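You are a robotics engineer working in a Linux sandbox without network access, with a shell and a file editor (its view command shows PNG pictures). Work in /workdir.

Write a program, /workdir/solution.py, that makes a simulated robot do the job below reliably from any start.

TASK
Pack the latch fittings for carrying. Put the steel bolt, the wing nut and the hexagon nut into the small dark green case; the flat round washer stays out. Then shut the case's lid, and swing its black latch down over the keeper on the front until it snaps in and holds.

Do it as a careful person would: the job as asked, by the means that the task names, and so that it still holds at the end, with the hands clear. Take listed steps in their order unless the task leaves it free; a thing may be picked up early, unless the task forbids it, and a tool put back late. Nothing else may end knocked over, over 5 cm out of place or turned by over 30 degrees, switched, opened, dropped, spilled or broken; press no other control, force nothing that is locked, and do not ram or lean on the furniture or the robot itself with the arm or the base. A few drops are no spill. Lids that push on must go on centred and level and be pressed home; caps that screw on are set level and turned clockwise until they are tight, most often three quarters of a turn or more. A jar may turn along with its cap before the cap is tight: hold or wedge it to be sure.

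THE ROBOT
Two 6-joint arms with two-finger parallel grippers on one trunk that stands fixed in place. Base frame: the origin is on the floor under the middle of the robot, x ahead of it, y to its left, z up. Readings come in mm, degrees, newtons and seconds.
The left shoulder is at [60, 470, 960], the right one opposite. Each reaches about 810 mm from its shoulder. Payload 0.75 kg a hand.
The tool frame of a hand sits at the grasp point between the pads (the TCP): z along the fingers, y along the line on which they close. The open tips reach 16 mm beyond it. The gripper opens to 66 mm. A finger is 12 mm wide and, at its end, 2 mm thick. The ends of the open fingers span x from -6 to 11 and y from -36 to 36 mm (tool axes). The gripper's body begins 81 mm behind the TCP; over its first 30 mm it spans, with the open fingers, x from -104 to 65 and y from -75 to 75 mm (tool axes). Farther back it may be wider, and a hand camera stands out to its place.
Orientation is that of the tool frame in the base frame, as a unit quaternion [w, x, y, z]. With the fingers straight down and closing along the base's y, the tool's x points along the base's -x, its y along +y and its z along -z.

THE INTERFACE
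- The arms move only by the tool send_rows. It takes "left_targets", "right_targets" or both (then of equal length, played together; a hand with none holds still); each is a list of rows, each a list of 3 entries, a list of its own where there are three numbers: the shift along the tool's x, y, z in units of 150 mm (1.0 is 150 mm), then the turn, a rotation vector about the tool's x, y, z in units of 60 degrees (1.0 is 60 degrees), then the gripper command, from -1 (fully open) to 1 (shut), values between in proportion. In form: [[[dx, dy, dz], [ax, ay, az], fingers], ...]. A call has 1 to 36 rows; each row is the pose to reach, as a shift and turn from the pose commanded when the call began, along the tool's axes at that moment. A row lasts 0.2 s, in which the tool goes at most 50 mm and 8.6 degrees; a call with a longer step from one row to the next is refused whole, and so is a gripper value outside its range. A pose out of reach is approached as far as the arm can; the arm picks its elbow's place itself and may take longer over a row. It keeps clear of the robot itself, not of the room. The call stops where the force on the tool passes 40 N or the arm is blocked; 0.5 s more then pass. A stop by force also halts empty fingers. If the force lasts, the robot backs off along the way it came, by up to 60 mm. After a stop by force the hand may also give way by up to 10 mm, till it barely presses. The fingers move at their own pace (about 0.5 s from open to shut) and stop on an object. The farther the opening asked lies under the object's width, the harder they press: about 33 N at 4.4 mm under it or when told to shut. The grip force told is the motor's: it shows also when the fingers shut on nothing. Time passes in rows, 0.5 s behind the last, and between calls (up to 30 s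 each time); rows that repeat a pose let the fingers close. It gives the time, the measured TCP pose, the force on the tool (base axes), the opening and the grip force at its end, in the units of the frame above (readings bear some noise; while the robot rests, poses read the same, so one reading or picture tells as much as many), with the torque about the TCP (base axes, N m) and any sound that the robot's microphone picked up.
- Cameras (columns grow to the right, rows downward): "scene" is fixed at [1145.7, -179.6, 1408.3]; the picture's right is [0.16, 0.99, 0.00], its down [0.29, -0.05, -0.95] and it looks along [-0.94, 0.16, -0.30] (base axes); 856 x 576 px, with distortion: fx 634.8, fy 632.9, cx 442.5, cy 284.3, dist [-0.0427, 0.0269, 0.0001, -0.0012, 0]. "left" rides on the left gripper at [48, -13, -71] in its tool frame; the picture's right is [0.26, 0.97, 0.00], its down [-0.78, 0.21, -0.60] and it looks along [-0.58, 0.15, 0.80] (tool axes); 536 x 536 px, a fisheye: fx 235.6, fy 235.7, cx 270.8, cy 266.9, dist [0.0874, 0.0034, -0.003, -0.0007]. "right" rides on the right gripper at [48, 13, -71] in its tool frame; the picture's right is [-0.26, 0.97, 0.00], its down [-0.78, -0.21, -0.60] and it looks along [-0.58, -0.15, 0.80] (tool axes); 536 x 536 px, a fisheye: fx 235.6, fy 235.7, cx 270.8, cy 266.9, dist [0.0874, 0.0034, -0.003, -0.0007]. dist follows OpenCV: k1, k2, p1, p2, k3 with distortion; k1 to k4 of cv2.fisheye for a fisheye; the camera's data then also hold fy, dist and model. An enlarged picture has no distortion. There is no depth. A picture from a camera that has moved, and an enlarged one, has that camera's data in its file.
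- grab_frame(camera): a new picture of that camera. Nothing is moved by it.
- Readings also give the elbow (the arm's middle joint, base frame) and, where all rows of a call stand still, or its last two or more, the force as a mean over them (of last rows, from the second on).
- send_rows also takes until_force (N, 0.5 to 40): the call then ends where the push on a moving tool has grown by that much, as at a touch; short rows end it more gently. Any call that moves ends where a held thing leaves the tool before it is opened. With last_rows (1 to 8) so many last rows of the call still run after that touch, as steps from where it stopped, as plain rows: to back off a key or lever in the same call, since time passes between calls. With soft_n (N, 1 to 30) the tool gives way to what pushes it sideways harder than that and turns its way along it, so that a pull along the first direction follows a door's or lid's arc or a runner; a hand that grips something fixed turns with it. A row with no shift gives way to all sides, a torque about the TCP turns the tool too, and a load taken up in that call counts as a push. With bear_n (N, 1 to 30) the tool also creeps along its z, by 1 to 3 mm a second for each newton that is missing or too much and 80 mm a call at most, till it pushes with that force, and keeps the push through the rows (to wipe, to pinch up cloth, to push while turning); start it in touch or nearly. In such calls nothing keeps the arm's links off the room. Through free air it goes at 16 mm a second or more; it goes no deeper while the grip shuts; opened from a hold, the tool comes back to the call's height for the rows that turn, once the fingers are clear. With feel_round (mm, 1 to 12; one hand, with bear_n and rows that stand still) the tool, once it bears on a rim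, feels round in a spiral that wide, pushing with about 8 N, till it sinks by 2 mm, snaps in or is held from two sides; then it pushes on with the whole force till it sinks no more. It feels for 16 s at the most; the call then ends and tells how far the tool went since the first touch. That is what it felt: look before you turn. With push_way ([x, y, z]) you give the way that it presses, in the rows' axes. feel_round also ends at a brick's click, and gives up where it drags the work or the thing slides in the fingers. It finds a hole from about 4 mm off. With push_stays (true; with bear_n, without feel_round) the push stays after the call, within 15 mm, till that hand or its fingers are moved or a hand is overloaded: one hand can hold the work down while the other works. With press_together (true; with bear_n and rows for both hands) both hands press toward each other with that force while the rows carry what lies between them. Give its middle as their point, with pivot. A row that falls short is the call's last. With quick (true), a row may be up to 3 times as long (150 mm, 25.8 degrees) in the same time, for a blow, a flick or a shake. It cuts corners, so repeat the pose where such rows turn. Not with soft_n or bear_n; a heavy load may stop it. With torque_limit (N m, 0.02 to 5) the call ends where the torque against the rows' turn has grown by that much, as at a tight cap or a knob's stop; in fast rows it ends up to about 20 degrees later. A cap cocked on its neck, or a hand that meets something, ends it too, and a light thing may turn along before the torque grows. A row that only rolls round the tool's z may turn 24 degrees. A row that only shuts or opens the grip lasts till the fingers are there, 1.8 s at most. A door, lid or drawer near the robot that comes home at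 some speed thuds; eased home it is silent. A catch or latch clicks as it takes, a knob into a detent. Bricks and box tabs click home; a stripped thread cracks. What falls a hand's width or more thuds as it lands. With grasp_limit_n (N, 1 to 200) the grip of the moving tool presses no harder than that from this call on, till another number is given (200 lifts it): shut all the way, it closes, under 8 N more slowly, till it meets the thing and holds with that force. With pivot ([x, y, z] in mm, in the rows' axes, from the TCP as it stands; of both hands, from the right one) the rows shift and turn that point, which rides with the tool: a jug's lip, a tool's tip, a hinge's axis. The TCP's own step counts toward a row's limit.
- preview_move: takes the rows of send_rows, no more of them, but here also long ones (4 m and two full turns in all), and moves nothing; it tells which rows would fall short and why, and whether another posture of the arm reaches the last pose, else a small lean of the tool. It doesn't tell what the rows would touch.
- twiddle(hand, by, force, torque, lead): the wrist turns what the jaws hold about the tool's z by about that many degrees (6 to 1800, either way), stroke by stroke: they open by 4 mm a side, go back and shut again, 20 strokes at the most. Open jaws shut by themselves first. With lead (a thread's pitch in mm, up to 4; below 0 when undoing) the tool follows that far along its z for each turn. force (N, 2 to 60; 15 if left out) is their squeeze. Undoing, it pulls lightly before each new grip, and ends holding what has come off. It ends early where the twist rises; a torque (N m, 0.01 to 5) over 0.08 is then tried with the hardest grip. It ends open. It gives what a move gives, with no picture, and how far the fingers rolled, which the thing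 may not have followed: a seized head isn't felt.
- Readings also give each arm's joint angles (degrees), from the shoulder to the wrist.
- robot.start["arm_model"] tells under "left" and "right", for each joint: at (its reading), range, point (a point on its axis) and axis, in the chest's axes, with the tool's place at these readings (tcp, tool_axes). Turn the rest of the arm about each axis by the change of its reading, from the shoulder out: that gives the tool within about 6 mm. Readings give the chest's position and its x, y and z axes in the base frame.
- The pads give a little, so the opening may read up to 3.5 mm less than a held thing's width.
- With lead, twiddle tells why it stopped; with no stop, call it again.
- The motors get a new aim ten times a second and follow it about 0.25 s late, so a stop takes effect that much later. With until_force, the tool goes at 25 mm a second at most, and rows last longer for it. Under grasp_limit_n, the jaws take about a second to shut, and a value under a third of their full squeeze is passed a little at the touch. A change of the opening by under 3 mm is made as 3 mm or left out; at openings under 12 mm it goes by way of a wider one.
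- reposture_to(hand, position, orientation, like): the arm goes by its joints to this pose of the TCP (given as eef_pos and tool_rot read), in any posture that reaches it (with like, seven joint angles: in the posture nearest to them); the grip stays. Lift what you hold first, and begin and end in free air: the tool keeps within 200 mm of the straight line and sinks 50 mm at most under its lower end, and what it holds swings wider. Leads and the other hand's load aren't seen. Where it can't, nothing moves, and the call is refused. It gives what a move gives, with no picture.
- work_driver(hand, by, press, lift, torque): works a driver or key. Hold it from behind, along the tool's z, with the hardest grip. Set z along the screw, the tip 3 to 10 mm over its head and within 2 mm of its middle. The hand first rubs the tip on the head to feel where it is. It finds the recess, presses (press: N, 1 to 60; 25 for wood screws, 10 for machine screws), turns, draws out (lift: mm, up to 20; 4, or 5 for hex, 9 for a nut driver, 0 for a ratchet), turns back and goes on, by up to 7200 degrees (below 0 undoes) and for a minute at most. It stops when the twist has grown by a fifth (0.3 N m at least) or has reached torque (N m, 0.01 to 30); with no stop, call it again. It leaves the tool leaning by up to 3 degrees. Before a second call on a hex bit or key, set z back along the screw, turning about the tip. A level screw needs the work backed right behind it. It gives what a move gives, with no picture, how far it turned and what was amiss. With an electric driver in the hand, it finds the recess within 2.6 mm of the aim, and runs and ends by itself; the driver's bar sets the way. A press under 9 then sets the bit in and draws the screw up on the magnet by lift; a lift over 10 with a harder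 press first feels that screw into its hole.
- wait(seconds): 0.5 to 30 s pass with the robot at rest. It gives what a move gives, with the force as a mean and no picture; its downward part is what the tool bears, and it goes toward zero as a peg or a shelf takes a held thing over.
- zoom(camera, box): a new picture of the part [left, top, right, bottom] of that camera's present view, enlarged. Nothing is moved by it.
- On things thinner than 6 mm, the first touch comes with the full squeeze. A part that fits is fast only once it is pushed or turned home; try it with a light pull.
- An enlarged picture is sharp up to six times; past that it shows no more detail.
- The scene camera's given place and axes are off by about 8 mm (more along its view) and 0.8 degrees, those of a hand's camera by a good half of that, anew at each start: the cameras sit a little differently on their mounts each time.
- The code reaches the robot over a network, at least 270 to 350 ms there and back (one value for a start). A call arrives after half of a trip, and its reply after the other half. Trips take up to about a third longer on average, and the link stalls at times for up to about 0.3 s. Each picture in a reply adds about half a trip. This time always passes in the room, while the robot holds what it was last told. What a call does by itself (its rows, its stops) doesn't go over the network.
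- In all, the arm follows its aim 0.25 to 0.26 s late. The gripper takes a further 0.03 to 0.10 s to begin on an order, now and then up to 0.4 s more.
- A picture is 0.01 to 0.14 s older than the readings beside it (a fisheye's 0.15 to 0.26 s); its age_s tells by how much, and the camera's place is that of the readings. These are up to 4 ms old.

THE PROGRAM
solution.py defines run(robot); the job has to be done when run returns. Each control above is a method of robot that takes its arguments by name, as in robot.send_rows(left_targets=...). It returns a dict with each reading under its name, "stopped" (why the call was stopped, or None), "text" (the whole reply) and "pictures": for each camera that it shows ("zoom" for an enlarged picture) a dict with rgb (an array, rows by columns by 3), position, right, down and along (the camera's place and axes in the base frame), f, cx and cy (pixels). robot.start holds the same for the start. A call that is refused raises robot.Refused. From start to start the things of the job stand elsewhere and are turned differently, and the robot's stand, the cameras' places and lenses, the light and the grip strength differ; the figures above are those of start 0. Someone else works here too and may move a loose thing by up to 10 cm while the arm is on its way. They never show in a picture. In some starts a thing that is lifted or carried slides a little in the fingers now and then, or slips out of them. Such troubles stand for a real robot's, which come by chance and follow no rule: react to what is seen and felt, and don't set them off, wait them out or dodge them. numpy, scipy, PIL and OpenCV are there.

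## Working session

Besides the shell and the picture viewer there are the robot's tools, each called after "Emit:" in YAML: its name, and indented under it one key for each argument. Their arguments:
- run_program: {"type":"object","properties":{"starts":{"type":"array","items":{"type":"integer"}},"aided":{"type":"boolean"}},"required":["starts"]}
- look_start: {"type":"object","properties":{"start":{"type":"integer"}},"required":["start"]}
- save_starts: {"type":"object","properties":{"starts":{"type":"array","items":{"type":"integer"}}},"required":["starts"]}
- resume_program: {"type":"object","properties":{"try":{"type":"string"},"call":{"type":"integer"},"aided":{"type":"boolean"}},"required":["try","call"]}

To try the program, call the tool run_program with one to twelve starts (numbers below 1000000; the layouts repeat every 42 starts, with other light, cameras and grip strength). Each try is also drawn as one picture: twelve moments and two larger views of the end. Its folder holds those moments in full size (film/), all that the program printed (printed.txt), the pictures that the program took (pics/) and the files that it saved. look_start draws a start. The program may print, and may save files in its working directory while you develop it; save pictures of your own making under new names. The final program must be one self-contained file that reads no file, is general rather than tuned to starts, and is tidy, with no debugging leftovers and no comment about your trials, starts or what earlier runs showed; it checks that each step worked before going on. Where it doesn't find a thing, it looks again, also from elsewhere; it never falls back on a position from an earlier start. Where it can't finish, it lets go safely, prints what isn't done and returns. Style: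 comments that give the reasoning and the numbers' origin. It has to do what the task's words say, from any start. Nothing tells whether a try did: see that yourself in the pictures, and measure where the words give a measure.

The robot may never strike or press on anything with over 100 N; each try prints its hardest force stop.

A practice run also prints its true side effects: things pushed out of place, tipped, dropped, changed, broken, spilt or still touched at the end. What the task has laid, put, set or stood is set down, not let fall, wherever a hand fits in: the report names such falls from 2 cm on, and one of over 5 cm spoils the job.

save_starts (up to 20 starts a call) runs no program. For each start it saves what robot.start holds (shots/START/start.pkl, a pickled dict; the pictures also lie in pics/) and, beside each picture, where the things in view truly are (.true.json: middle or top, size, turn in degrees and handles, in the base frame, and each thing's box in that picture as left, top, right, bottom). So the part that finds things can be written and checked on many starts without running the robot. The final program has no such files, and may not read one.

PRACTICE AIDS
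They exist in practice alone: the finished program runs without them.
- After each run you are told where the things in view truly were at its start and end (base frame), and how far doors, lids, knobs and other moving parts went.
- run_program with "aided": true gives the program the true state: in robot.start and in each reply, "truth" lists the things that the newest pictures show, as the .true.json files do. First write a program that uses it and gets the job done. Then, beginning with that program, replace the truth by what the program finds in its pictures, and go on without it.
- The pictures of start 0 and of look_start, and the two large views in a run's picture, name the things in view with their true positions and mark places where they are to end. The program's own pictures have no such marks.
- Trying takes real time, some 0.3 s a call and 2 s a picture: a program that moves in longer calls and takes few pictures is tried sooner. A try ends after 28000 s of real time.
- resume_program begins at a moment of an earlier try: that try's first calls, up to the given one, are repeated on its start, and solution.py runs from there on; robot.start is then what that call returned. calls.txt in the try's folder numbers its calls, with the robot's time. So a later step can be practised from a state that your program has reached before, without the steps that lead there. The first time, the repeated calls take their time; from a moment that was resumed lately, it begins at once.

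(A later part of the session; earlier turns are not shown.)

View /workdir/runs/033_start24/film.png

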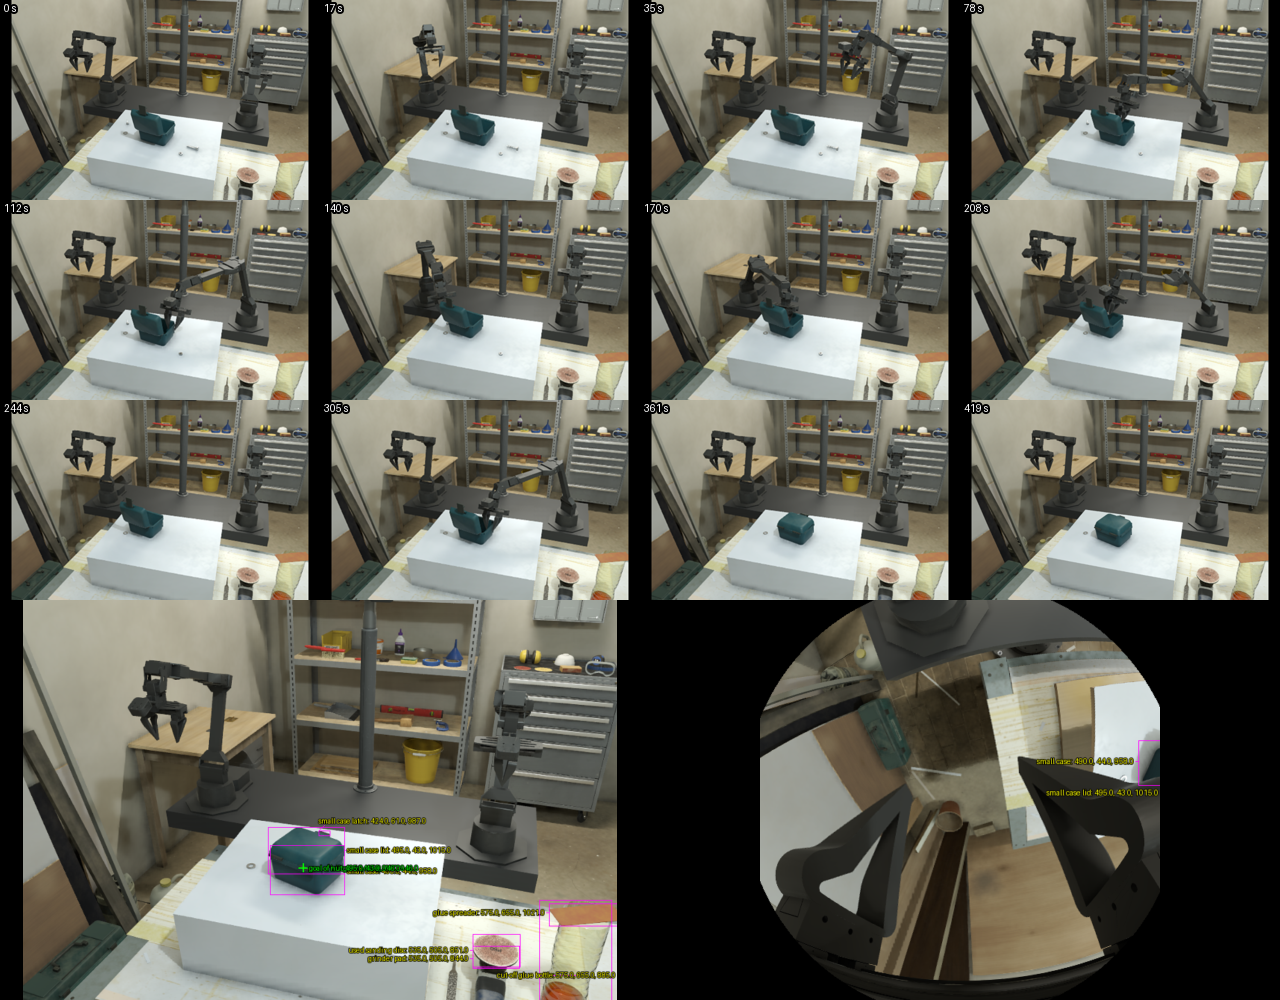

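Emit:
run_program:
  starts: [27,28,29,30,31,36,37,39,35,38,40,51]
  aided: true

```text
start 27: the program ran to its end; ended at 428 s after 161 calls; force stops 0; side effects: none; picture: runs/034_start27/film.png
truly, at the start (base frame, mm): bolt middle [423.0, 301.0, 930.0], turned -179.0 degrees; small case middle [435.0, 50.0, 958.0], turned -90.0 degrees; wing nut middle [431.0, -71.0, 931.0], turned -143.0 degrees; nut middle [537.0, 186.0, 925.0], turned -176.0 degrees; small case lid middle [538.0, 50.0, 1054.0], turned to 105.0 degrees (shut 0.0, open 105.0); small case latch middle [556.0, 50.0, 1139.0], turned to 80.0 degrees (shut 0.0, open 80.0); glue spreader middle [575.0, 655.0, 1021.0], turned -65.0 degrees; used sanding disc middle [535.0, 505.0, 851.0], turned -90.0 degrees; grinder pad middle [535.0, 505.0, 844.0], turned to 0.0 degrees (shut 0.0, open 360.0); cut-off glue bottle middle [575.0, 655.0, 885.0], turned -90.0 degrees
truly, at the end (base frame, mm): small case middle [426.0, 40.0, 958.0], turned -92.0 degrees; small case lid middle [431.0, 40.0, 1015.0], turned to -0.0 degrees (shut 0.0, open 105.0); small case latch middle [358.0, 43.0, 987.0], turned to -0.0 degrees (shut 0.0, open 80.0); used sanding disc middle [535.0, 505.0, 851.0], turned -90.0 degrees
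truly, parts that move: small case lid turns from 0 (shut) to 105 (open) degrees: 105 at the start, -0 to 105 on the way, -0 at the end; small case latch turns from 0 (shut) to 80 (open) degrees: 80 at the start, -0 to 80 on the way, -0 at the end; grinder pad turns from 0 (shut) to 360 (open) degrees: 0 at the start, 0 to 0 on the way, 0 at the end
['bolt', 'wing nut', 'nut'] ['click'] 162 51 801

start 28: the program ran to its end; ended at 354 s after 119 calls; force stops 0; side effects: none; picture: runs/034_start28/film.png
truly, at the start (base frame, mm): bolt middle [297.0, 103.0, 930.0], turned 25.0 degrees; small case middle [435.0, 50.0, 958.0], turned -90.0 degrees; wing nut middle [542.0, -131.0, 931.0], turned -159.0 degrees; nut middle [436.0, 234.0, 925.0], turned -50.0 degrees; small case lid middle [538.0, 50.0, 1054.0], turned to 105.0 degrees (shut 0.0, open 105.0); small case latch middle [556.0, 50.0, 1139.0], turned to 80.0 degrees (shut 0.0, open 80.0); glue spreader middle [575.0, 655.0, 1021.0], turned -65.0 degrees; used sanding disc middle [535.0, 505.0, 851.0], turned -90.0 degrees; grinder pad middle [535.0, 505.0, 844.0], turned to 0.0 degrees (shut 0.0, open 360.0); cut-off glue bottle middle [575.0, 655.0, 885.0], turned -90.0 degrees
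truly, at the end (base frame, mm): bolt middle [425.0, 56.0, 934.0], turned 180.0 degrees; small case middle [430.0, 40.0, 958.0], turned -86.0 degrees; wing nut middle [456.0, 25.0, 935.0], turned 9.0 degrees; nut middle [474.0, 56.0, 929.0], turned 179.0 degrees; small case lid middle [435.0, 40.0, 1015.0], turned to -0.0 degrees (shut 0.0, open 105.0); small case latch middle [362.0, 35.0, 987.0], turned to -0.0 degrees (shut 0.0, open 80.0); glue spreader middle [575.0, 655.0, 1021.0], turned -65.0 degrees
truly, parts that move: small case lid turns from 0 (shut) to 105 (open) degrees: 105 at the start, -0 to 105 on the way, -0 at the end; small case latch turns from 0 (shut) to 80 (open) degrees: 80 at the start, -0 to 80 on the way, -0 at the end; grinder pad turns from 0 (shut) to 360 (open) degrees: 0 at the start, 0 to 0 on the way, 0 at the end
['bolt', 'wing nut', 'nut'] ['click'] 120 31 668

start 29: the program ran to its end; ended at 365 s after 124 calls; force stops 0; side effects: none; picture: runs/034_start29/film.png
truly, at the start (base frame, mm): bolt middle [304.0, 185.0, 930.0], turned -115.0 degrees; small case middle [435.0, 50.0, 958.0], turned -90.0 degrees; wing nut middle [431.0, -79.0, 931.0], turned -47.0 degrees; nut middle [416.0, 267.0, 925.0], turned -82.0 degrees; small case lid middle [538.0, 50.0, 1054.0], turned to 105.0 degrees (shut 0.0, open 105.0); small case latch middle [556.0, 50.0, 1139.0], turned to 80.0 degrees (shut 0.0, open 80.0); glue spreader middle [575.0, 655.0, 1021.0], turned -65.0 degrees; used sanding disc middle [535.0, 505.0, 851.0], turned -90.0 degrees; grinder pad middle [535.0, 505.0, 844.0], turned to 0.0 degrees (shut 0.0, open 360.0); cut-off glue bottle middle [575.0, 655.0, 885.0], turned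 -90.0 degrees
truly, at the end (base frame, mm): bolt middle [442.0, 58.0, 934.0], turned -2.0 degrees; small case middle [432.0, 41.0, 958.0], turned -86.0 degrees; wing nut middle [451.0, 24.0, 935.0], turned -179.0 degrees; nut middle [426.0, 24.0, 929.0], turned -115.0 degrees; small case lid middle [437.0, 41.0, 1015.0], turned to -0.0 degrees (shut 0.0, open 105.0); small case latch middle [364.0, 36.0, 987.0], turned to -0.0 degrees (shut 0.0, open 80.0); used sanding disc middle [535.0, 505.0, 851.0], turned -90.0 degrees; grinder pad middle [535.0, 505.0, 844.0], turned to 0.0 degrees (shut 0.0, open 360.0)
truly, parts that move: small case lid turns from 0 (shut) to 105 (open) degrees: 105 at the start, -0 to 105 on the way, -0 at the end; small case latch turns from 0 (shut) to 80 (open) degrees: 80 at the start, -0 to 80 on the way, -0 at the end; grinder pad turns from 0 (shut) to 360 (open) degrees: 0 at the start, 0 to 0 on the way, 0 at the end
['bolt', 'wing nut', 'nut'] ['click'] 125 31 680

start 30: the program ran to its end; ended at 356 s after 137 calls; force stops 0; side effects: none; picture: runs/034_start30/film.png
truly, at the start (base frame, mm): bolt middle [494.0, 170.0, 930.0], turned 2.0 degrees; small case middle [435.0, 50.0, 958.0], turned -90.0 degrees; wing nut middle [324.0, -83.0, 931.0], turned -127.0 degrees; nut middle [576.0, 329.0, 925.0], turned 158.0 degrees; small case lid middle [538.0, 50.0, 1054.0], turned to 105.0 degrees (shut 0.0, open 105.0); small case latch middle [556.0, 50.0, 1139.0], turned to 80.0 degrees (shut 0.0, open 80.0); glue spreader middle [575.0, 655.0, 1021.0], turned -65.0 degrees; used sanding disc middle [535.0, 505.0, 851.0], turned -90.0 degrees; grinder pad middle [535.0, 505.0, 844.0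], turned to 0.0 degrees (shut 0.0, open 360.0); cut-off glue bottle middle [575.0, 655.0, 885.0], turned -90.0 degrees
truly, at the end (base frame, mm): bolt middle [446.0, 41.0, 932.0], turned 176.0 degrees; small case middle [441.0, 45.0, 958.0], turned -92.0 degrees; wing nut middle [469.0, 61.0, 935.0], turned 5.0 degrees; nut middle [461.0, 19.0, 929.0], turned 47.0 degrees; small case lid middle [446.0, 45.0, 1015.0], turned to -0.0 degrees (shut 0.0, open 105.0); small case latch middle [373.0, 47.0, 987.0], turned to -0.0 degrees (shut 0.0, open 80.0); glue spreader middle [575.0, 655.0, 1021.0], turned -65.0 degrees; used sanding disc middle [535.0, 505.0, 851.0], turned -90.0 degrees; grinder pad middle [535.0, 505.0, 844.0], turned to 0.0 degrees (shut 0.0, open 360.0); cut-off glue bottle middle [575.0, 655.0, 885.0], turned -90.0 degrees
truly, parts that move: small case lid turns from 0 (shut) to 105 (open) degrees: 105 at the start, -0 to 105 on the way, -0 at the end; small case latch turns from 0 (shut) to 80 (open) degrees: 80 at the start, -0 to 80 on the way, -0 at the end; grinder pad turns from 0 (shut) to 360 (open) degrees: 0 at the start, 0 to 0 on the way, 0 at the end
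['bolt', 'wing nut', 'nut'] ['click'] 138 46 721

start 31: the program ran to its end; ended at 362 s after 127 calls; force stops 1, the hardest at 42 N; side effects: none; picture: runs/034_start31/film.png
truly, at the start (base frame, mm): bolt middle [303.0, 200.0, 930.0], turned -147.0 degrees; small case middle [375.0, 24.0, 958.0], turned -95.0 degrees; wing nut middle [360.0, -177.0, 931.0], turned -85.0 degrees; nut middle [488.0, 116.0, 925.0], turned 175.0 degrees; small case lid middle [477.0, 15.0, 1054.0], turned to 105.0 degrees (shut 0.0, open 105.0); small case latch middle [496.0, 13.0, 1139.0], turned to 80.0 degrees (shut 0.0, open 80.0); glue spreader middle [575.0, 605.0, 1021.0], turned -65.0 degrees; used sanding disc middle [535.0, 455.0, 851.0], turned -90.0 degrees; grinder pad middle [535.0, 455.0, 844.0], turned to 0.0 degrees (shut 0.0, open 360.0); cut-off glue bottle middle [575.0, 605.0, 885.0], turned -90.0 degrees; laminate chip middle [390.0, -315.0, 751.0], turned -30.0 degrees; laminate chip middle [475.0, 535.0, 751.0], turned -65.0 degrees
truly, at the end (base frame, mm): bolt middle [381.0, 39.0, 934.0], turned 173.0 degrees; small case middle [378.0, 25.0, 958.0], turned -94.0 degrees; wing nut middle [412.0, 18.0, 935.0], turned -174.0 degrees; nut middle [367.0, 18.0, 929.0], turned -68.0 degrees; small case lid middle [383.0, 25.0, 1015.0], turned to -0.0 degrees (shut 0.0, open 105.0); small case latch middle [310.0, 30.0, 987.0], turned to -0.0 degrees (shut 0.0, open 80.0); glue spreader middle [575.0, 605.0, 1021.0], turned -65.0 degrees; used sanding disc middle [535.0, 455.0, 851.0], turned -90.0 degrees; cut-off glue bottle middle [575.0, 605.0, 885.0], turned -90.0 degrees; washer middle [501.0, -160.0, 922.0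], turned -90.0 degrees; laminate chip middle [390.0, -315.0, 751.0], turned -30.0 degrees
truly, parts that move: small case lid turns from 0 (shut) to 105 (open) degrees: 105 at the start, -0 to 105 on the way, -0 at the end; small case latch turns from 0 (shut) to 80 (open) degrees: 80 at the start, -0 to 80 on the way, -0 at the end; grinder pad turns from 0 (shut) to 360 (open) degrees: 0 at the start, 0 to 0 on the way, 0 at the end
['bolt', 'wing nut', 'nut'] ['click'] 128 42 692

start 36: the program ran to its end; ended at 312 s after 112 calls; force stops 0; side effects: none; picture: runs/034_start36/film.png
truly, at the start (base frame, mm): bolt middle [336.0, 309.0, 930.0], turned 178.0 degrees; small case middle [487.0, 48.0, 958.0], turned -94.0 degrees; wing nut middle [310.0, -69.0, 931.0], turned -93.0 degrees; nut middle [400.0, 323.0, 925.0], turned -141.0 degrees; small case lid middle [590.0, 40.0, 1054.0], turned to 105.0 degrees (shut 0.0, open 105.0); small case latch middle [608.0, 39.0, 1139.0], turned to 80.0 degrees (shut 0.0, open 80.0); glue spreader middle [575.0, 655.0, 1021.0], turned -65.0 degrees; used sanding disc middle [535.0, 505.0, 851.0], turned -90.0 degrees; grinder pad middle [535.0, 505.0, 844.0], turned to 0.0 degrees (shut 0.0, open 360.0); cut-off glue bottle middle [575.0, 655.0, 885.0], turned -90.0 degrees
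truly, at the end (base frame, mm): small case middle [498.0, 41.0, 958.0], turned -91.0 degrees; small case lid middle [503.0, 41.0, 1015.0], turned to -0.0 degrees (shut 0.0, open 105.0); small case latch middle [430.0, 43.0, 987.0], turned to -0.0 degrees (shut 0.0, open 80.0); glue spreader middle [575.0, 655.0, 1021.0], turned -65.0 degrees; used sanding disc middle [535.0, 505.0, 851.0], turned -90.0 degrees; grinder pad middle [535.0, 505.0, 844.0], turned to 0.0 degrees (shut 0.0, open 360.0); cut-off glue bottle middle [575.0, 655.0, 885.0], turned -90.0 degrees
truly, parts that move: small case lid turns from 0 (shut) to 105 (open) degrees: 105 at the start, -0 to 105 on the way, -0 at the end; small case latch turns from 0 (shut) to 80 (open) degrees: 80 at the start, 0 to 80 on the way, -0 at the end; grinder pad turns from 0 (shut) to 360 (open) degrees: 0 at the start, 0 to 0 on the way, 0 at the end
['bolt', 'wing nut', 'nut'] ['click'] 113 41 609

start 37: the program ran to its end; ended at 376 s after 142 calls; force stops 0; side effects: none; picture: runs/034_start37/film.png
truly, at the start (base frame, mm): bolt middle [433.0, 181.0, 930.0], turned -6.0 degrees; small case middle [432.0, -35.0, 958.0], turned -84.0 degrees; wing nut middle [406.0, -279.0, 931.0], turned 125.0 degrees; nut middle [600.0, 122.0, 925.0], turned 176.0 degrees; small case lid middle [534.0, -23.0, 1054.0], turned to 105.0 degrees (shut 0.0, open 105.0); small case latch middle [552.0, -21.0, 1139.0], turned to 80.0 degrees (shut 0.0, open 80.0); glue spreader middle [575.0, 555.0, 1021.0], turned -65.0 degrees; used sanding disc middle [535.0, 405.0, 851.0], turned -90.0 degrees; grinder pad middle [535.0, 405.0, 844.0], turned to 0.0 degrees (shut 0.0, open 360.0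); cut-off glue bottle middle [575.0, 555.0, 885.0], turned -90.0 degrees; washer middle [500.0, -210.0, 922.0], turned -90.0 degrees; laminate chip middle [390.0, -365.0, 751.0], turned -30.0 degrees; laminate chip middle [475.0, 485.0, 751.0], turned -65.0 degrees
truly, at the end (base frame, mm): bolt middle [452.0, -20.0, 931.0], turned -90.0 degrees; small case middle [425.0, -29.0, 958.0], turned -80.0 degrees; wing nut middle [463.0, -47.0, 935.0], turned 23.0 degrees; nut middle [469.0, -16.0, 933.0], turned 51.0 degrees; small case lid middle [429.0, -28.0, 1015.0], turned to -0.0 degrees (shut 0.0, open 105.0); small case latch middle [357.0, -40.0, 987.0], turned to -0.0 degrees (shut 0.0, open 80.0); used sanding disc middle [535.0, 405.0, 851.0], turned -90.0 degrees; washer middle [501.0, -210.0, 922.0], turned -90.0 degrees; laminate chip middle [390.0, -365.0, 751.0], turned -30.0 degrees
truly, parts that move: small case lid turns from 0 (shut) to 105 (open) degrees: 105 at the start, -0 to 105 on the way, -0 at the end; small case latch turns from 0 (shut) to 80 (open) degrees: 80 at the start, -0 to 80 on the way, -0 at the end; grinder pad turns from 0 (shut) to 360 (open) degrees: 0 at the start, 0 to 0 on the way, 0 at the end
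['bolt', 'wing nut', 'nut'] ['click'] 143 49 752

start 39: the program ran to its end; ended at 390 s after 140 calls; force stops 0; side effects: none; picture: runs/034_start39/film.png
truly, at the start (base frame, mm): bolt middle [324.0, 105.0, 930.0], turned -115.0 degrees; small case middle [397.0, -68.0, 958.0], turned -81.0 degrees; wing nut middle [329.0, -265.0, 931.0], turned -155.0 degrees; nut middle [559.0, 222.0, 925.0], turned 167.0 degrees; small case lid middle [499.0, -52.0, 1054.0], turned to 105.0 degrees (shut 0.0, open 105.0); small case latch middle [517.0, -49.0, 1139.0], turned to 80.0 degrees (shut 0.0, open 80.0); glue spreader middle [575.0, 555.0, 1021.0], turned -65.0 degrees; used sanding disc middle [535.0, 405.0, 851.0], turned -90.0 degrees; grinder pad middle [535.0, 405.0, 844.0], turned to 0.0 degrees (shut 0.0, open 360.0); cut-off glue bottle middle [575.0, 555.0, 885.0], turned -90.0 degrees; washer middle [500.0, -210.0, 922.0], turned -90.0 degrees; laminate chip middle [390.0, -365.0, 751.0], turned -30.0 degrees; laminate chip middle [475.0, 485.0, 751.0], turned -65.0 degrees
truly, at the end (base frame, mm): small case middle [393.0, -61.0, 958.0], turned -79.0 degrees; small case lid middle [397.0, -60.0, 1015.0], turned to -0.0 degrees (shut 0.0, open 105.0); small case latch middle [326.0, -73.0, 987.0], turned to -0.0 degrees (shut 0.0, open 80.0); glue spreader middle [575.0, 555.0, 1021.0], turned -65.0 degrees; used sanding disc middle [535.0, 405.0, 851.0], turned -90.0 degrees; grinder pad middle [535.0, 405.0, 844.0], turned to 0.0 degrees (shut 0.0, open 360.0); washer middle [500.0, -210.0, 922.0], turned -90.0 degrees; cut-off glue bottle middle [575.0, 555.0, 885.0], turned -90.0 degrees; laminate chip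 middle [390.0, -365.0, 751.0], turned -30.0 degrees
truly, parts that move: small case lid turns from 0 (shut) to 105 (open) degrees: 105 at the start, -0 to 105 on the way, -0 at the end; small case latch turns from 0 (shut) to 80 (open) degrees: 80 at the start, -0 to 80 on the way, -0 at the end; grinder pad turns from 0 (shut) to 360 (open) degrees: 0 at the start, 0 to 0 on the way, 0 at the end
['bolt', 'wing nut', 'nut'] ['click'] 141 46 743

start 35: the program ran to its end; ended at 388 s after 132 calls; force stops 0; side effects: none; picture: runs/034_start35/film.png
truly, at the start (base frame, mm): bolt middle [388.0, 264.0, 930.0], turned -88.0 degrees; small case middle [435.0, 50.0, 958.0], turned -90.0 degrees; wing nut middle [529.0, -116.0, 931.0], turned -77.0 degrees; nut middle [630.0, 212.0, 925.0], turned -16.0 degrees; small case lid middle [538.0, 50.0, 1054.0], turned to 105.0 degrees (shut 0.0, open 105.0); small case latch middle [556.0, 50.0, 1139.0], turned to 80.0 degrees (shut 0.0, open 80.0); glue spreader middle [575.0, 655.0, 1021.0], turned -65.0 degrees; used sanding disc middle [535.0, 505.0, 851.0], turned -90.0 degrees; grinder pad middle [535.0, 505.0, 844.0], turned to 0.0 degrees (shut 0.0, open 360.0); cut-off glue bottle middle [575.0, 655.0, 885.0], turned -90.0 degrees
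truly, at the end (base frame, mm): bolt middle [450.0, 61.0, 933.0], turned -6.0 degrees; small case middle [430.0, 40.0, 958.0], turned -92.0 degrees; wing nut middle [433.0, 21.0, 935.0], turned 179.0 degrees; nut middle [476.0, 37.0, 929.0], turned -41.0 degrees; small case lid middle [435.0, 39.0, 1015.0], turned to -0.0 degrees (shut 0.0, open 105.0); small case latch middle [362.0, 42.0, 987.0], turned to -0.0 degrees (shut 0.0, open 80.0); glue spreader middle [575.0, 655.0, 1021.0], turned -65.0 degrees; used sanding disc middle [535.0, 505.0, 851.0], turned -90.0 degrees; grinder pad middle [535.0, 505.0, 844.0], turned to 0.0 degrees (shut 0.0, open 360.0); cut-off glue bottle middle [575.0, 655.0, 885.0], turned -90.0 degrees
truly, parts that move: small case lid turns from 0 (shut) to 105 (open) degrees: 105 at the start, -0 to 105 on the way, -0 at the end; small case latch turns from 0 (shut) to 80 (open) degrees: 80 at the start, -0 to 80 on the way, -0 at the end; grinder pad turns from 0 (shut) to 360 (open) degrees: 0 at the start, 0 to 0 on the way, 0 at the end
['bolt', 'wing nut', 'nut'] ['click'] 133 32 757

start 38: the program ran to its end; ended at 407 s after 148 calls; force stops 0; side effects: none; picture: runs/034_start38/film.png
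truly, at the start (base frame, mm): bolt middle [326.0, 214.0, 930.0], turned -55.0 degrees; small case middle [492.0, 83.0, 958.0], turned -99.0 degrees; wing nut middle [324.0, -182.0, 931.0], turned 8.0 degrees; nut middle [443.0, 307.0, 925.0], turned 125.0 degrees; small case lid middle [594.0, 66.0, 1054.0], turned to 105.0 degrees (shut 0.0, open 105.0); small case latch middle [612.0, 63.0, 1139.0], turned to 80.0 degrees (shut 0.0, open 80.0); glue spreader middle [575.0, 655.0, 1021.0], turned -65.0 degrees; used sanding disc middle [535.0, 505.0, 851.0], turned -90.0 degrees; grinder pad middle [535.0, 505.0, 844.0], turned to 0.0 degrees (shut 0.0, open 360.0); cut-off glue bottle middle [575.0, 655.0, 885.0], turned -90.0 degrees
truly, at the end (base frame, mm): bolt middle [506.0, 93.0, 932.0], turned -4.0 degrees; small case middle [485.0, 80.0, 958.0], turned -105.0 degrees; wing nut middle [498.0, 54.0, 935.0], turned 178.0 degrees; nut middle [504.0, 73.0, 929.0], turned 46.0 degrees; small case lid middle [490.0, 79.0, 1015.0], turned to -0.0 degrees (shut 0.0, open 105.0); small case latch middle [419.0, 98.0, 987.0], turned to -0.0 degrees (shut 0.0, open 80.0); glue spreader middle [575.0, 655.0, 1021.0], turned -65.0 degrees; used sanding disc middle [535.0, 505.0, 851.0], turned -90.0 degrees; grinder pad middle [535.0, 505.0, 844.0], turned to 0.0 degrees (shut 0.0, open 360.0)
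truly, parts that move: small case lid turns from 0 (shut) to 105 (open) degrees: 105 at the start, -0 to 105 on the way, -0 at the end; small case latch turns from 0 (shut) to 80 (open) degrees: 80 at the start, -0 to 80 on the way, -0 at the end; grinder pad turns from 0 (shut) to 360 (open) degrees: 0 at the start, 0 to 0 on the way, 0 at the end
['bolt', 'wing nut', 'nut'] ['click'] 149 46 784

start 40: the program ran to its end; ended at 414 s after 152 calls; force stops 0; side effects: none; picture: runs/034_start40/film.png
truly, at the start (base frame, mm): bolt middle [398.0, 194.0, 930.0], turned 82.0 degrees; small case middle [447.0, 42.0, 958.0], turned -86.0 degrees; wing nut middle [495.0, -203.0, 931.0], turned -98.0 degrees; nut middle [591.0, 232.0, 925.0], turned 124.0 degrees; small case lid middle [550.0, 49.0, 1054.0], turned to 105.0 degrees (shut 0.0, open 105.0); small case latch middle [568.0, 50.0, 1139.0], turned to 80.0 degrees (shut 0.0, open 80.0); glue spreader middle [625.0, 605.0, 1021.0], turned -65.0 degrees; used sanding disc middle [585.0, 455.0, 851.0], turned -90.0 degrees; grinder pad middle [585.0, 455.0, 844.0], turned to 0.0 degrees (shut 0.0, open 360.0)
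truly, at the end (base frame, mm): small case middle [445.0, 29.0, 958.0], turned -85.0 degrees; small case lid middle [450.0, 29.0, 1015.0], turned to -0.0 degrees (shut 0.0, open 105.0); small case latch middle [377.0, 23.0, 987.0], turned to -0.0 degrees (shut 0.0, open 80.0)
truly, parts that move: small case lid turns from 0 (shut) to 105 (open) degrees: 105 at the start, -0 to 105 on the way, -0 at the end; small case latch turns from 0 (shut) to 80 (open) degrees: 80 at the start, -0 to 80 on the way, -0 at the end; grinder pad turns from 0 (shut) to 360 (open) degrees: 0 at the start, 0 to 0 on the way, 0 at the end
['bolt', 'wing nut', 'nut'] ['click'] 153 56 812

start 51: the program ran to its end; ended at 317 s after 113 calls; force stops 0; side effects: none; picture: runs/034_start51/film.png
truly, at the start (base frame, mm): bolt middle [326.0, 267.0, 930.0], turned -37.0 degrees; small case middle [342.0, 99.0, 958.0], turned -94.0 degrees; wing nut middle [381.0, -109.0, 931.0], turned -75.0 degrees; nut middle [388.0, 219.0, 925.0], turned -155.0 degrees; small case lid middle [445.0, 92.0, 1054.0], turned to 105.0 degrees (shut 0.0, open 105.0); small case latch middle [463.0, 90.0, 1139.0], turned to 80.0 degrees (shut 0.0, open 80.0); glue spreader middle [575.0, 705.0, 1021.0], turned -65.0 degrees; used sanding disc middle [535.0, 555.0, 851.0], turned -90.0 degrees; grinder pad middle [535.0, 555.0, 844.0], turned to 0.0 degrees (shut 0.0, open 360.0)
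truly, at the end (base frame, mm): small case middle [353.0, 100.0, 958.0], turned -94.0 degrees; small case lid middle [358.0, 100.0, 1015.0], turned to -0.0 degrees (shut 0.0, open 105.0); small case latch middle [285.0, 105.0, 987.0], turned to -0.0 degrees (shut 0.0, open 80.0); glue spreader middle [575.0, 705.0, 1021.0], turned -65.0 degrees
truly, parts that move: small case lid turns from 0 (shut) to 105 (open) degrees: 105 at the start, -0 to 105 on the way, -0 at the end; small case latch turns from 0 (shut) to 80 (open) degrees: 80 at the start, -0 to 80 on the way, -0 at the end; grinder pad turns from 0 (shut) to 360 (open) degrees: 0 at the start, 0 to 0 on the way, 0 at the end
['bolt', 'wing nut', 'nut'] ['click'] 114 41 610
```

```bash
cd /workdir && python dev/verdict.py 034; grep -H "REPLY\|UNFINISHED\|DROPPED\|Traceback" runs/034_*/notes.txt | grep -v "heard: click" | cut -c1-220; for d in runs/033_* runs/034_*; do echo -n "$d "; grep "squeeze" $d/notes.txt | tail -1 | awk '{print $4}'; done | awk '{printf "%s:%s ", substr($1,15), $2}'
```

```text
start27 IN [(19, 16, 13), (14, -14, 14), (18, 0, 12)] case moved 13 -2 washer 0 slides 2 drops 0 sweeps 1 latch 1 thud 0 exam 28 calls 162
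start28 IN [(-3, 16, 13), (24, -16, 14), (45, 12, 8)] case moved 11 4 washer 0 slides 2 drops 0 sweeps 1 latch 1 thud 0 exam 11 calls 120
start29 IN [(11, 16, 13), (17, -18, 14), (-7, -16, 8)] case moved 9 4 washer 1 slides 2 drops 0 sweeps 1 latch 1 thud 0 exam 11 calls 125
start30 IN [(5, -3, 11), (27, 16, 14), (20, -25, 8)] case moved 8 -2 washer 1 slides 0 drops 0 sweeps 1 latch 1 thud 1 exam 27 calls 138
start31 IN [(2, 14, 13), (34, -4, 14), (-10, -7, 8)] case moved 3 1 washer 1 slides 0 drops 0 sweeps 1 latch 1 thud 0 exam 23 calls 128
start35 IN [(19, 21, 12), (3, -18, 14), (46, -1, 8)] case moved 11 -2 washer 0 slides 2 drops 0 sweeps 1 latch 1 thud 0 exam 12 calls 133
start36 IN [(27, 15, 11), (28, -15, 14), (21, 4, 12)] case moved 13 3 washer 0 slides 0 drops 0 sweeps 1 latch 1 thud 0 exam 22 calls 113
start37 IN [(28, 4, 10), (34, -24, 14), (45, 5, 12)] case moved 9 4 washer 1 slides 2 drops 0 sweeps 1 latch 1 thud 0 exam 26 calls 143
start38 IN [(16, 17, 11), (19, -21, 14), (20, -1, 8)] case moved 8 -6 washer 0 slides 2 drops 0 sweeps 1 latch 1 thud 0 exam 23 calls 149
start39 IN [(11, -16, 13), (10, 20, 15), (36, 7, 8)] case moved 8 2 washer 0 slides 2 drops 0 sweeps 1 latch 1 thud 0 exam 24 calls 141
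start40 IN [(-8, 12, 13), (9, -16, 14), (45, -5, 12)] case moved 13 1 washer 0 slides 2 drops 0 sweeps 1 latch 1 thud 0 exam 33 calls 153
start51 IN [(-7, -17, 13), (6, 25, 14), (29, 8, 8)] case moved 11 0 washer 0 slides 0 drops 0 sweeps 1 latch 1 thud 0 exam 22 calls 114
runs/034_start30/notes.txt:[111 p42]    REPLY None ['heard: thud']
runs/034_start31/notes.txt:[23 p14]    REPLY stopped in row 8 (left hand): the force on the tool passed its limit at 42 N (the readings are from after the stop); the commanded pose is now the measured one []
11:26 12:21 14:21 15:21 16:21 18:26 2:26 20:15 24:15 5:15 6:21 7:26 27:21 28:15 29:21 30:26 31:15 35:21 36:15 37:21 38:31 39:26 40:21 51:26 
```

```bash
cd /workdir && cat src/a_geometry.py src/c_room.py
```

```text
import cv2
import numpy as np
from scipy.ndimage import maximum_filter
from scipy.spatial import ConvexHull
from scipy.spatial.transform import Rotation

# ---------------------------------------------------------------------------
# Frames and shapes. Lengths are in mm, angles in degrees.
# ---------------------------------------------------------------------------

BOARD_Z = 921.0     # top of the white work board; each look corrects the hand's height over it
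UP = np.array([0.0, 0.0, 1.0])


def turn(vector):
    return cv2.Rodrigues(np.radians(np.asarray(vector, float)))[0]


def turn_between(start, end):
    """The rotation vector (base axes) that takes one orientation to another."""
    return Rotation.from_matrix(end @ start.T).as_rotvec(degrees=True)


def yaw_of(R):
    return np.degrees(np.arctan2(R[1, 0], R[0, 0]))


def unit(v):
    v = np.asarray(v, float)
    return v / (np.linalg.norm(v, axis=-1, keepdims=True) + 1e-12)


def wrap(angle, period=360.0):
    return (angle + period / 2) % period - period / 2


class Pose:
    """A rigid frame: origin p, axes R (as columns)."""

    def __init__(self, p, R):
        self.p, self.R = np.array(p, float), np.array(R, float)

    @staticmethod
    def on_board(place):
        """The frame of a thing that stands on the board at (x, y, yaw)."""
        return Pose([place[0], place[1], BOARD_Z], turn([0, 0, place[2]]))

    def __matmul__(self, other):
        return Pose(self.out(other.p), self.R @ other.R)

    def inverse(self):
        return Pose(-self.p @ self.R, self.R.T)

    def out(self, points):
        return np.asarray(points, float) @ self.R.T + self.p

    def into(self, points):
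        return (np.asarray(points, float) - self.p) @ self.R

    def shifted(self, shift):
        return Pose(self.p + shift, self.R)

    def nudged(self, twist):
        """Shifted by twist[:3] and turned about its own origin by twist[3:]."""
        return Pose(self.p + twist[:3], turn(twist[3:6]) @ self.R)

    def twist_to(self, other):
        return np.r_[other.p - self.p, turn_between(self.R, other.R)]


class Solid:
    """A convex piece of a model, able to tell its outline from any viewpoint."""

    def __init__(self, points):
        self.points = np.asarray(points, float)
        hull = ConvexHull(self.points)
        self.faces = hull.equations
        self.planes = np.unique(hull.equations.round(4), axis=0)
        edges = np.array([(corners[k - 1], corners[k - 2], i, j)
                          for i, (corners, beside) in enumerate(zip(hull.simplices, hull.neighbors))
                          for k, j in enumerate(beside)
                          if j > i and self.faces[i, :3] @ self.faces[j, :3] < 0.99999])
        self.ends, self.sides = self.points[edges[:, :2]], edges[:, 2:]

    def rim(self, eye, step, creases=False):
        """Points on the outline (and on sharp creases that face the eye), with the direction along
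        it and the one out of the piece."""
        facing = (self.faces[:, :3] @ eye + self.faces[:, 3] > 0)[self.sides]
        on_rim = facing[:, 0] != facing[:, 1]
        if creases:
            on_rim |= facing.all(1) & (np.prod(self.faces[self.sides, :3], 1).sum(1) < 0.6)
        ends, sides = self.ends[on_rim], self.sides[on_rim]
        reach = np.r_[0, np.cumsum(np.linalg.norm(ends[:, 1] - ends[:, 0], axis=1))]
        at = np.arange(step / 2, reach[-1], step)
        edge = np.searchsorted(reach, at) - 1
        along = unit(ends[edge, 1] - ends[edge, 0])
        points = ends[edge, 0] + along * (at - reach[edge])[:, None]
        outward = unit(np.cross(along, points - eye))
        outward *= np.sign(np.sum(outward * self.faces[sides[edge], :3].sum(1), 1))[:, None]
        return points, along, outward

    def entry(self, eye, points):
        """Where the ray from the eye through each point enters the piece: 1 at the point, inf if it misses."""
        rate = (points - eye) @ self.planes[:, :3].T
        at = -(self.planes[:, :3] @ eye + self.planes[:, 3]) / np.where(np.abs(rate) < 1e-9, 1e-9, rate)
        enters = np.where(rate < 0, at, 0).max(1)
        return np.where(enters < np.where(rate >= 0, at, np.inf).min(1), enters, np.inf)


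def first_entry(solids, eye, points):
    return np.min([np.full(len(points), np.inf)] + [s.entry(eye, points) for s in solids], axis=0)


def outline(solids, eye, step):
    """The outline of several pieces together, as an array of (point, along, outward)."""
    pieces = []
    for solid in solids:
        rim = np.stack(solid.rim(eye, step), 1)
        others = [s for s in solids if s is not solid]
        pieces.append(rim[np.isinf(first_entry(others, eye, rim[:, 0] + 0.3 * step * rim[:, 2]))])
    return np.concatenate(pieces)


def box(x0, x1, y0, y1, z0, z1):
    return np.array([(x, y, z) for x in (x0, x1) for y in (y0, y1) for z in (z0, z1)], float)


def block_distance(points, sides, radius=0.0):
    """How far points lie outside a block (x from, x to, y from, ...) with rounded edges; negative inside."""
    beyond = [np.abs(points[..., k] - (low + high) / 2) - ((high - low) / 2 - radius)
              for k, (low, high) in enumerate(zip(sides[0::2], sides[1::2]))]
    outside = np.sqrt(sum(np.maximum(b, 0) ** 2 for b in beyond))
    return outside + np.minimum(np.maximum.reduce(beyond), 0) - radius


def rounded_rectangle(x0, x1, half_width, radius, z):
    y = half_width - radius
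    corners = ((x1 - radius, y, 0), (x0 + radius, y, 90), (x0 + radius, -y, 180), (x1 - radius, -y, 270))
    return [(cx + radius * np.cos(a), cy + radius * np.sin(a), z)
            for cx, cy, start in corners for a in np.radians(start + np.linspace(0, 90, 5))]


def shell(z_rim, z_end, taper, fillet):
    """One half of the case: a rounded tray that narrows from its rim to its closed end."""
    points = rounded_rectangle(-55.6, 65, 75.1, 14.5, z_rim)
    for a in np.radians([0, 30, 60, 90]):
        cut = fillet * (1 - np.cos(a))
        z = z_end + np.sign(z_rim - z_end) * fillet * (1 - np.sin(a))
        points += rounded_rectangle(-55.6 + taper + cut, 65 - taper - cut, 75.1 - taper - cut, 14.5 - cut, z)
    return np.array(points)


# The case, measured on enlarged pictures. Its frame stands on the board under its middle, with x
# from the keeper to the hinge. Lid and latch are given as they lie when shut.
HINGE = np.array([69.0, 0.0, 76.0])
LATCH_PIVOT = np.array([-61.0, 0.0, 86.0])
LID_OPEN, LATCH_OPEN = 105.0, 80.0
RIM_Z, LID_TOP_Z, FLOOR_Z = 75.0, 101.0, 3.0
BODY = [Solid(p) for p in (
    shell(RIM_Z, 0, 5.3, 7.4),
    box(-65, -50, -63, 63, 64, RIM_Z),              # the keeper
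    box(-43, 53, -77.6, 77.6, 63.5, RIM_Z),         # ledges along the sides
    box(-56, -50, 63, 67.5, 12, 62), box(-56, -50, -67.5, -63, 12, 62))]   # ribs on the front
LID = [shell(75.8, LID_TOP_Z, 6.6, 12), box(-64.6, -50, -21.5, 21.5, 81, 90)]
LATCH = [box(-71, -67.3, -16, 16, 43, 87.5), box(-67.3, -57.5, -16, 16, 56, 59)]


def lid_frame(lid):
    R = turn([0, lid, 0])
    return Pose(HINGE - R @ HINGE, R)


def latch_frame(lid, latch):
    R = turn([0, latch, 0])
    return lid_frame(lid) @ Pose(LATCH_PIVOT - R @ LATCH_PIVOT, R)


def case_solids(lid):
    return BODY + [Solid(lid_frame(lid).out(p)) for p in LID]


def latch_solids(lid, latch):
    return [Solid(latch_frame(lid, latch).out(p)) for p in LATCH]


# A finger in the tool frame, measured on the hand cameras' pictures: sections (z, x from, x to,
# y from, y to), with y counted outward from the pad. The middle of the tips lies beside the TCP.
FINGER = np.array([(16, -0.1, 9.8, 0.2, 1.9), (-24, -14, 18.5, 3.6, 19.3), (-54, -26, 27, 4, 27), (-70, -26, 24, 4, 27)])
TIP = np.array([4.9, 0.0, 16.0])
FULL_GAP = 66.0


def finger_solids(gap, sections):
    return [Solid([(x, side * (gap / 2 + y), z) for z, x0, x1, y0, y1 in sections for x in (x0, x1) for y in (y0, y1)])
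            for side in (1, -1)]


# ---------------------------------------------------------------------------
# The arms: links of 306, 300 and 200 mm with a spherical wrist, as in the robot's arm model.
# Joint angles are counted as for the right arm; the third, fixed joint is left out.
# ---------------------------------------------------------------------------

SHOULDER = {"left": np.array([60.0, 470.0, 960.0]), "right": np.array([60.0, -470.0, 960.0])}
UPPER_ARM, FOREARM, WRIST_TO_TCP = np.array([60.0, 0.0, 300.0]), 300.0, 200.0
TOOL_ON_WRIST = np.array([[0.0, 0, 1], [0, 1, 0], [-1, 0, 0]])


def forward(hand, q):
    """The tool's pose, and the axis and a point of each joint."""
    p, R, axes, points = SHOULDER[hand], np.eye(3), [], []
    links = ((2, q[0], 0), (1, q[1], UPPER_ARM), (1, q[2] - 90, [FOREARM, 0, 0]),
             (0, q[3], 0), (1, q[4], 0), (0, q[5], [WRIST_TO_TCP, 0, 0]))
    for axis, angle, link in links:
        axes.append(R[:, axis])
        points.append(p)
        R = R @ turn(np.eye(3)[axis] * angle)
        p = p + R @ (np.zeros(3) + link)
    return Pose(p, R @ TOOL_ON_WRIST), np.array(axes), np.array(points)


def inverse(hand, pose):
    """Joint angles for a pose (elbow up, wrist bent down), and how much shorter the arm is than when
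    straight. A pose out of reach is approached as far as the elbow's end allows."""
    wrist = pose.p - WRIST_TO_TCP * pose.R[:, 2] - SHOULDER[hand]
    upper, span = np.linalg.norm(UPPER_ARM), np.linalg.norm(wrist)
    spare = upper + FOREARM - span
    span = min(span, upper + FOREARM - 6)
    rise = np.degrees(np.arctan2(wrist[2], np.hypot(wrist[0], wrist[1])))
    at_shoulder = np.degrees(np.arccos(np.clip((upper ** 2 + span ** 2 - FOREARM ** 2) / (2 * upper * span), -1, 1)))
    at_wrist = np.degrees(np.arccos(np.clip((FOREARM ** 2 + span ** 2 - upper ** 2) / (2 * FOREARM * span), -1, 1)))
    q0 = np.degrees(np.arctan2(wrist[1], wrist[0]))
    q1 = np.degrees(np.arctan2(UPPER_ARM[2], UPPER_ARM[0])) - rise - at_shoulder
    forearm_dip = at_wrist - rise
    M = (turn([0, 0, q0]) @ turn([0, forearm_dip, 0])).T @ pose.R @ TOOL_ON_WRIST.T
    wrist_angles = np.degrees([np.arctan2(M[1, 0], -M[2, 0]), np.arccos(np.clip(M[0, 0], -1, 1)),
                               np.arctan2(M[0, 1], M[0, 2])])
    return np.r_[q0, q1, forearm_dip - q1 + 90, wrist_angles], spare


def joint_jacobian(hand, q):
    """How a degree at each joint shifts (mm) and turns (degrees) the tool."""
    tool, axes, points = forward(hand, q)
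    return np.r_[np.radians(np.cross(axes, tool.p - points)).T, axes.T]


# ---------------------------------------------------------------------------
# Keeping clear: the hand as points, the things on the board as blocks
# ---------------------------------------------------------------------------

def skin(corners, step):
    """Points over the faces of a solid with eight corners, ordered as box() gives them."""
    corners = np.reshape(corners, (2, 2, 2, 3))
    lengths = [np.linalg.norm(np.diff(corners, axis=k), axis=-1).max() for k in range(3)]
    at = grid(*[np.linspace(0, 1, int(np.ceil(length / step)) + 1) for length in lengths])
    at = at[np.any((at == 0) | (at == 1), 1)]
    return np.einsum("ni,nj,nk,ijkd->nd", *[np.c_[1 - at[:, k], at[:, k]] for k in range(3)], corners)


# The gripper behind its fingers (tool frame), measured on pictures and checked against the data sheet.
HAND_BODY = np.concatenate([skin(box(*sides), 12) for sides in (
    (-25, 25, -76, 76, -100, -65), (-35, 35, -76, 76, -108, -100),      # the fingers' rail and its plate
    (35, 66, -25, 25, -92, -68), (-104, -35, -23, 23, -135, -85),       # the two cameras
    (-35, 25, -28, 28, -225, -108))])                                   # the wrist
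FINGER_SKIN = np.concatenate([skin([(x, y, z) for z, x0, x1, y0, y1 in pair for x in (x0, x1) for y in (y0, y1)], step)
                              for pair, step in zip(zip(FINGER, FINGER[1:]), (4, 7, 10))])


def hand_points(gap):
    finger = FINGER_SKIN + [0, gap / 2, 0]
    return np.concatenate([finger, finger * [1, -1, 1], HAND_BODY])


CAVITY = (-47, 56, -66, 66, -100, 500)      # inside the walls; the height over the floor is planned apart
BENCH_TOOLS = (-150, 400, 430, 900, -200, 110)      # from the case's place: the tall things left of the board


class Room:
    """What stands on the board: the case with its lid and latch, and other blocks as (frame, sides)."""

    def __init__(self, case, lid, latch, blocks=()):
        self.case = case
        self.blocks = [(case @ lid_frame(lid), (-56, 66, -75, 75, RIM_Z, LID_TOP_Z), 8)]
        if latch is not None:
            self.blocks.append((case @ latch_frame(lid, latch), (-71, -57, -16, 16, 43, 90), 0))
        self.blocks += [(frame, sides, 0) for frame, sides in blocks]

    def distance(self, points):
        local = self.case.into(points)
        tray = np.maximum(block_distance(local, (-57, 65, -77.6, 77.6, -50, RIM_Z + 7), 7), local[..., 2] - RIM_Z)
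        nearest = [np.maximum(tray, -block_distance(local, CAVITY, 8)),
                   block_distance(local, (-65, -50, -63, 63, 64, RIM_Z)),       # the keeper
                   block_distance(local, (65, 73, -64, 64, 72, 80))]            # the hinge
        return np.min(nearest + [block_distance(frame.into(points), *block) for frame, *block in self.blocks], axis=0)

    def slack(self, pose, points):
        """The least room round these tool points. The farther from the fingertips, the less surely
        their place is known (about 3 degrees), and only the tips may come down to the board."""
        placed, back = pose.out(points), np.sqrt((points - TIP) ** 2 @ np.ones(3))
        over_board = np.where(points[:, 2] < -20, placed[:, 2] - BOARD_Z, np.inf)
        return float((np.minimum(self.distance(placed), over_board) - 0.05 * back).min())


DOWN = np.diag([-1.0, 1.0, -1.0])


def pointing(azimuth, tilt, roll=0.0):
    """A tool orientation: fingers leaning out of straight down by `tilt`, toward `azimuth`."""
    return turn([0, 0, azimuth]) @ turn([0, -tilt, 0]) @ DOWN @ turn([0, 0, roll])


def at_tip(point, R):
    """The tool's pose with the middle of its fingertips at this point."""
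    return Pose(np.asarray(point, float) - R @ TIP, R)


def bearing(hand, point):
    x, y = np.asarray(point[:2]) - SHOULDER[hand][:2]
    return np.degrees(np.arctan2(y, x))


def freedom(hand, pose):
    """How well the arm reaches a pose: the least margin (mm or degrees) to its stretched length,
    to the ends of its joints and to the straight wrist, where the forearm would have to spin."""
    q, spare = inverse(hand, pose)
    return min(spare, q[1] + 80, 165 - q[2], 160 - abs(q[3]), 2 * (q[4] - 8), 133 - q[4], 175 - abs(q[5]))


def eased(count):
    return (1 - np.cos(np.linspace(0, np.pi, count + 1)[1:])) / 2


def joint_path(hand, stations, stride):
    """Poses along straight lines in joint space, which keep the wrist off its ends, with steps of at
    most `stride` mm and 7 degrees (a row may have 50 mm and 8.6 degrees)."""
    path = []
    angles = [inverse(hand, pose)[0] for pose in stations]
    for start, end in zip(angles, angles[1:]):
        count = 2
        while True:
            leg = [forward(hand, start + share * (end - start))[0] for share in np.r_[0, eased(count)]]
            steps = np.array([a.twist_to(b) for a, b in zip(leg, leg[1:])])
            excess = max(np.linalg.norm(steps[:, :3], axis=1).max() / stride, np.linalg.norm(steps[:, 3:], axis=1).max() / 7)
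            if excess <= 1:
                break
            count = int(count * excess) + 1
        path += leg[1:]
    return path


def drawn_back(hand, pose, rise):
    """A pose higher up, pulled toward the shoulder as far as the reach demands."""
    inward = -turn([0, 0, bearing(hand, pose.p)])[:, 0]
    for back in range(0, 300, 15):
        raised = pose.shifted(rise * UP + back * inward)
        if inverse(hand, raised)[1] > 10:
            break
    return raised


def route(hand, start, goal, points, room):
    """Stations from start to goal: the plainest way that keeps clear, else the clearest one."""
    ends = [(pose.p, room.slack(pose, points) - 3) for pose in (start, goal)]

    def spare(pose):        # 25 mm of room is wanted, but less near an end that hasn't as much
        return room.slack(pose, points) - min(25, *(slack + 0.2 * np.linalg.norm(pose.p - p) for p, slack in ends))

    leaves, arrives = ([[], [pose.shifted(-70 * pose.R[:, 2])]] + [[drawn_back(hand, pose, rise)] for rise in (50, 110, 190)]
                       + [[pose.shifted(-90 * pose.R[:, 2]), drawn_back(hand, pose.shifted(-90 * pose.R[:, 2]), 130)]]
                       for pose in (start, goal))
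    ways = [[start, *leave, *arrive[::-1], goal] for leave in leaves for arrive in arrives
            if all(freedom(hand, pose) > 0 for pose in leave + arrive)]
    ways.sort(key=lambda way: sum(np.linalg.norm(a.p - b.p) + 30 for a, b in zip(way, way[1:])))
    best = (-np.inf, ways[0])
    for way in ways:
        least = min(map(spare, joint_path(hand, way, 25)))
        if least >= 0:
            return way
        best = max(best, (least, way), key=lambda entry: entry[0])
    return best[1]
```

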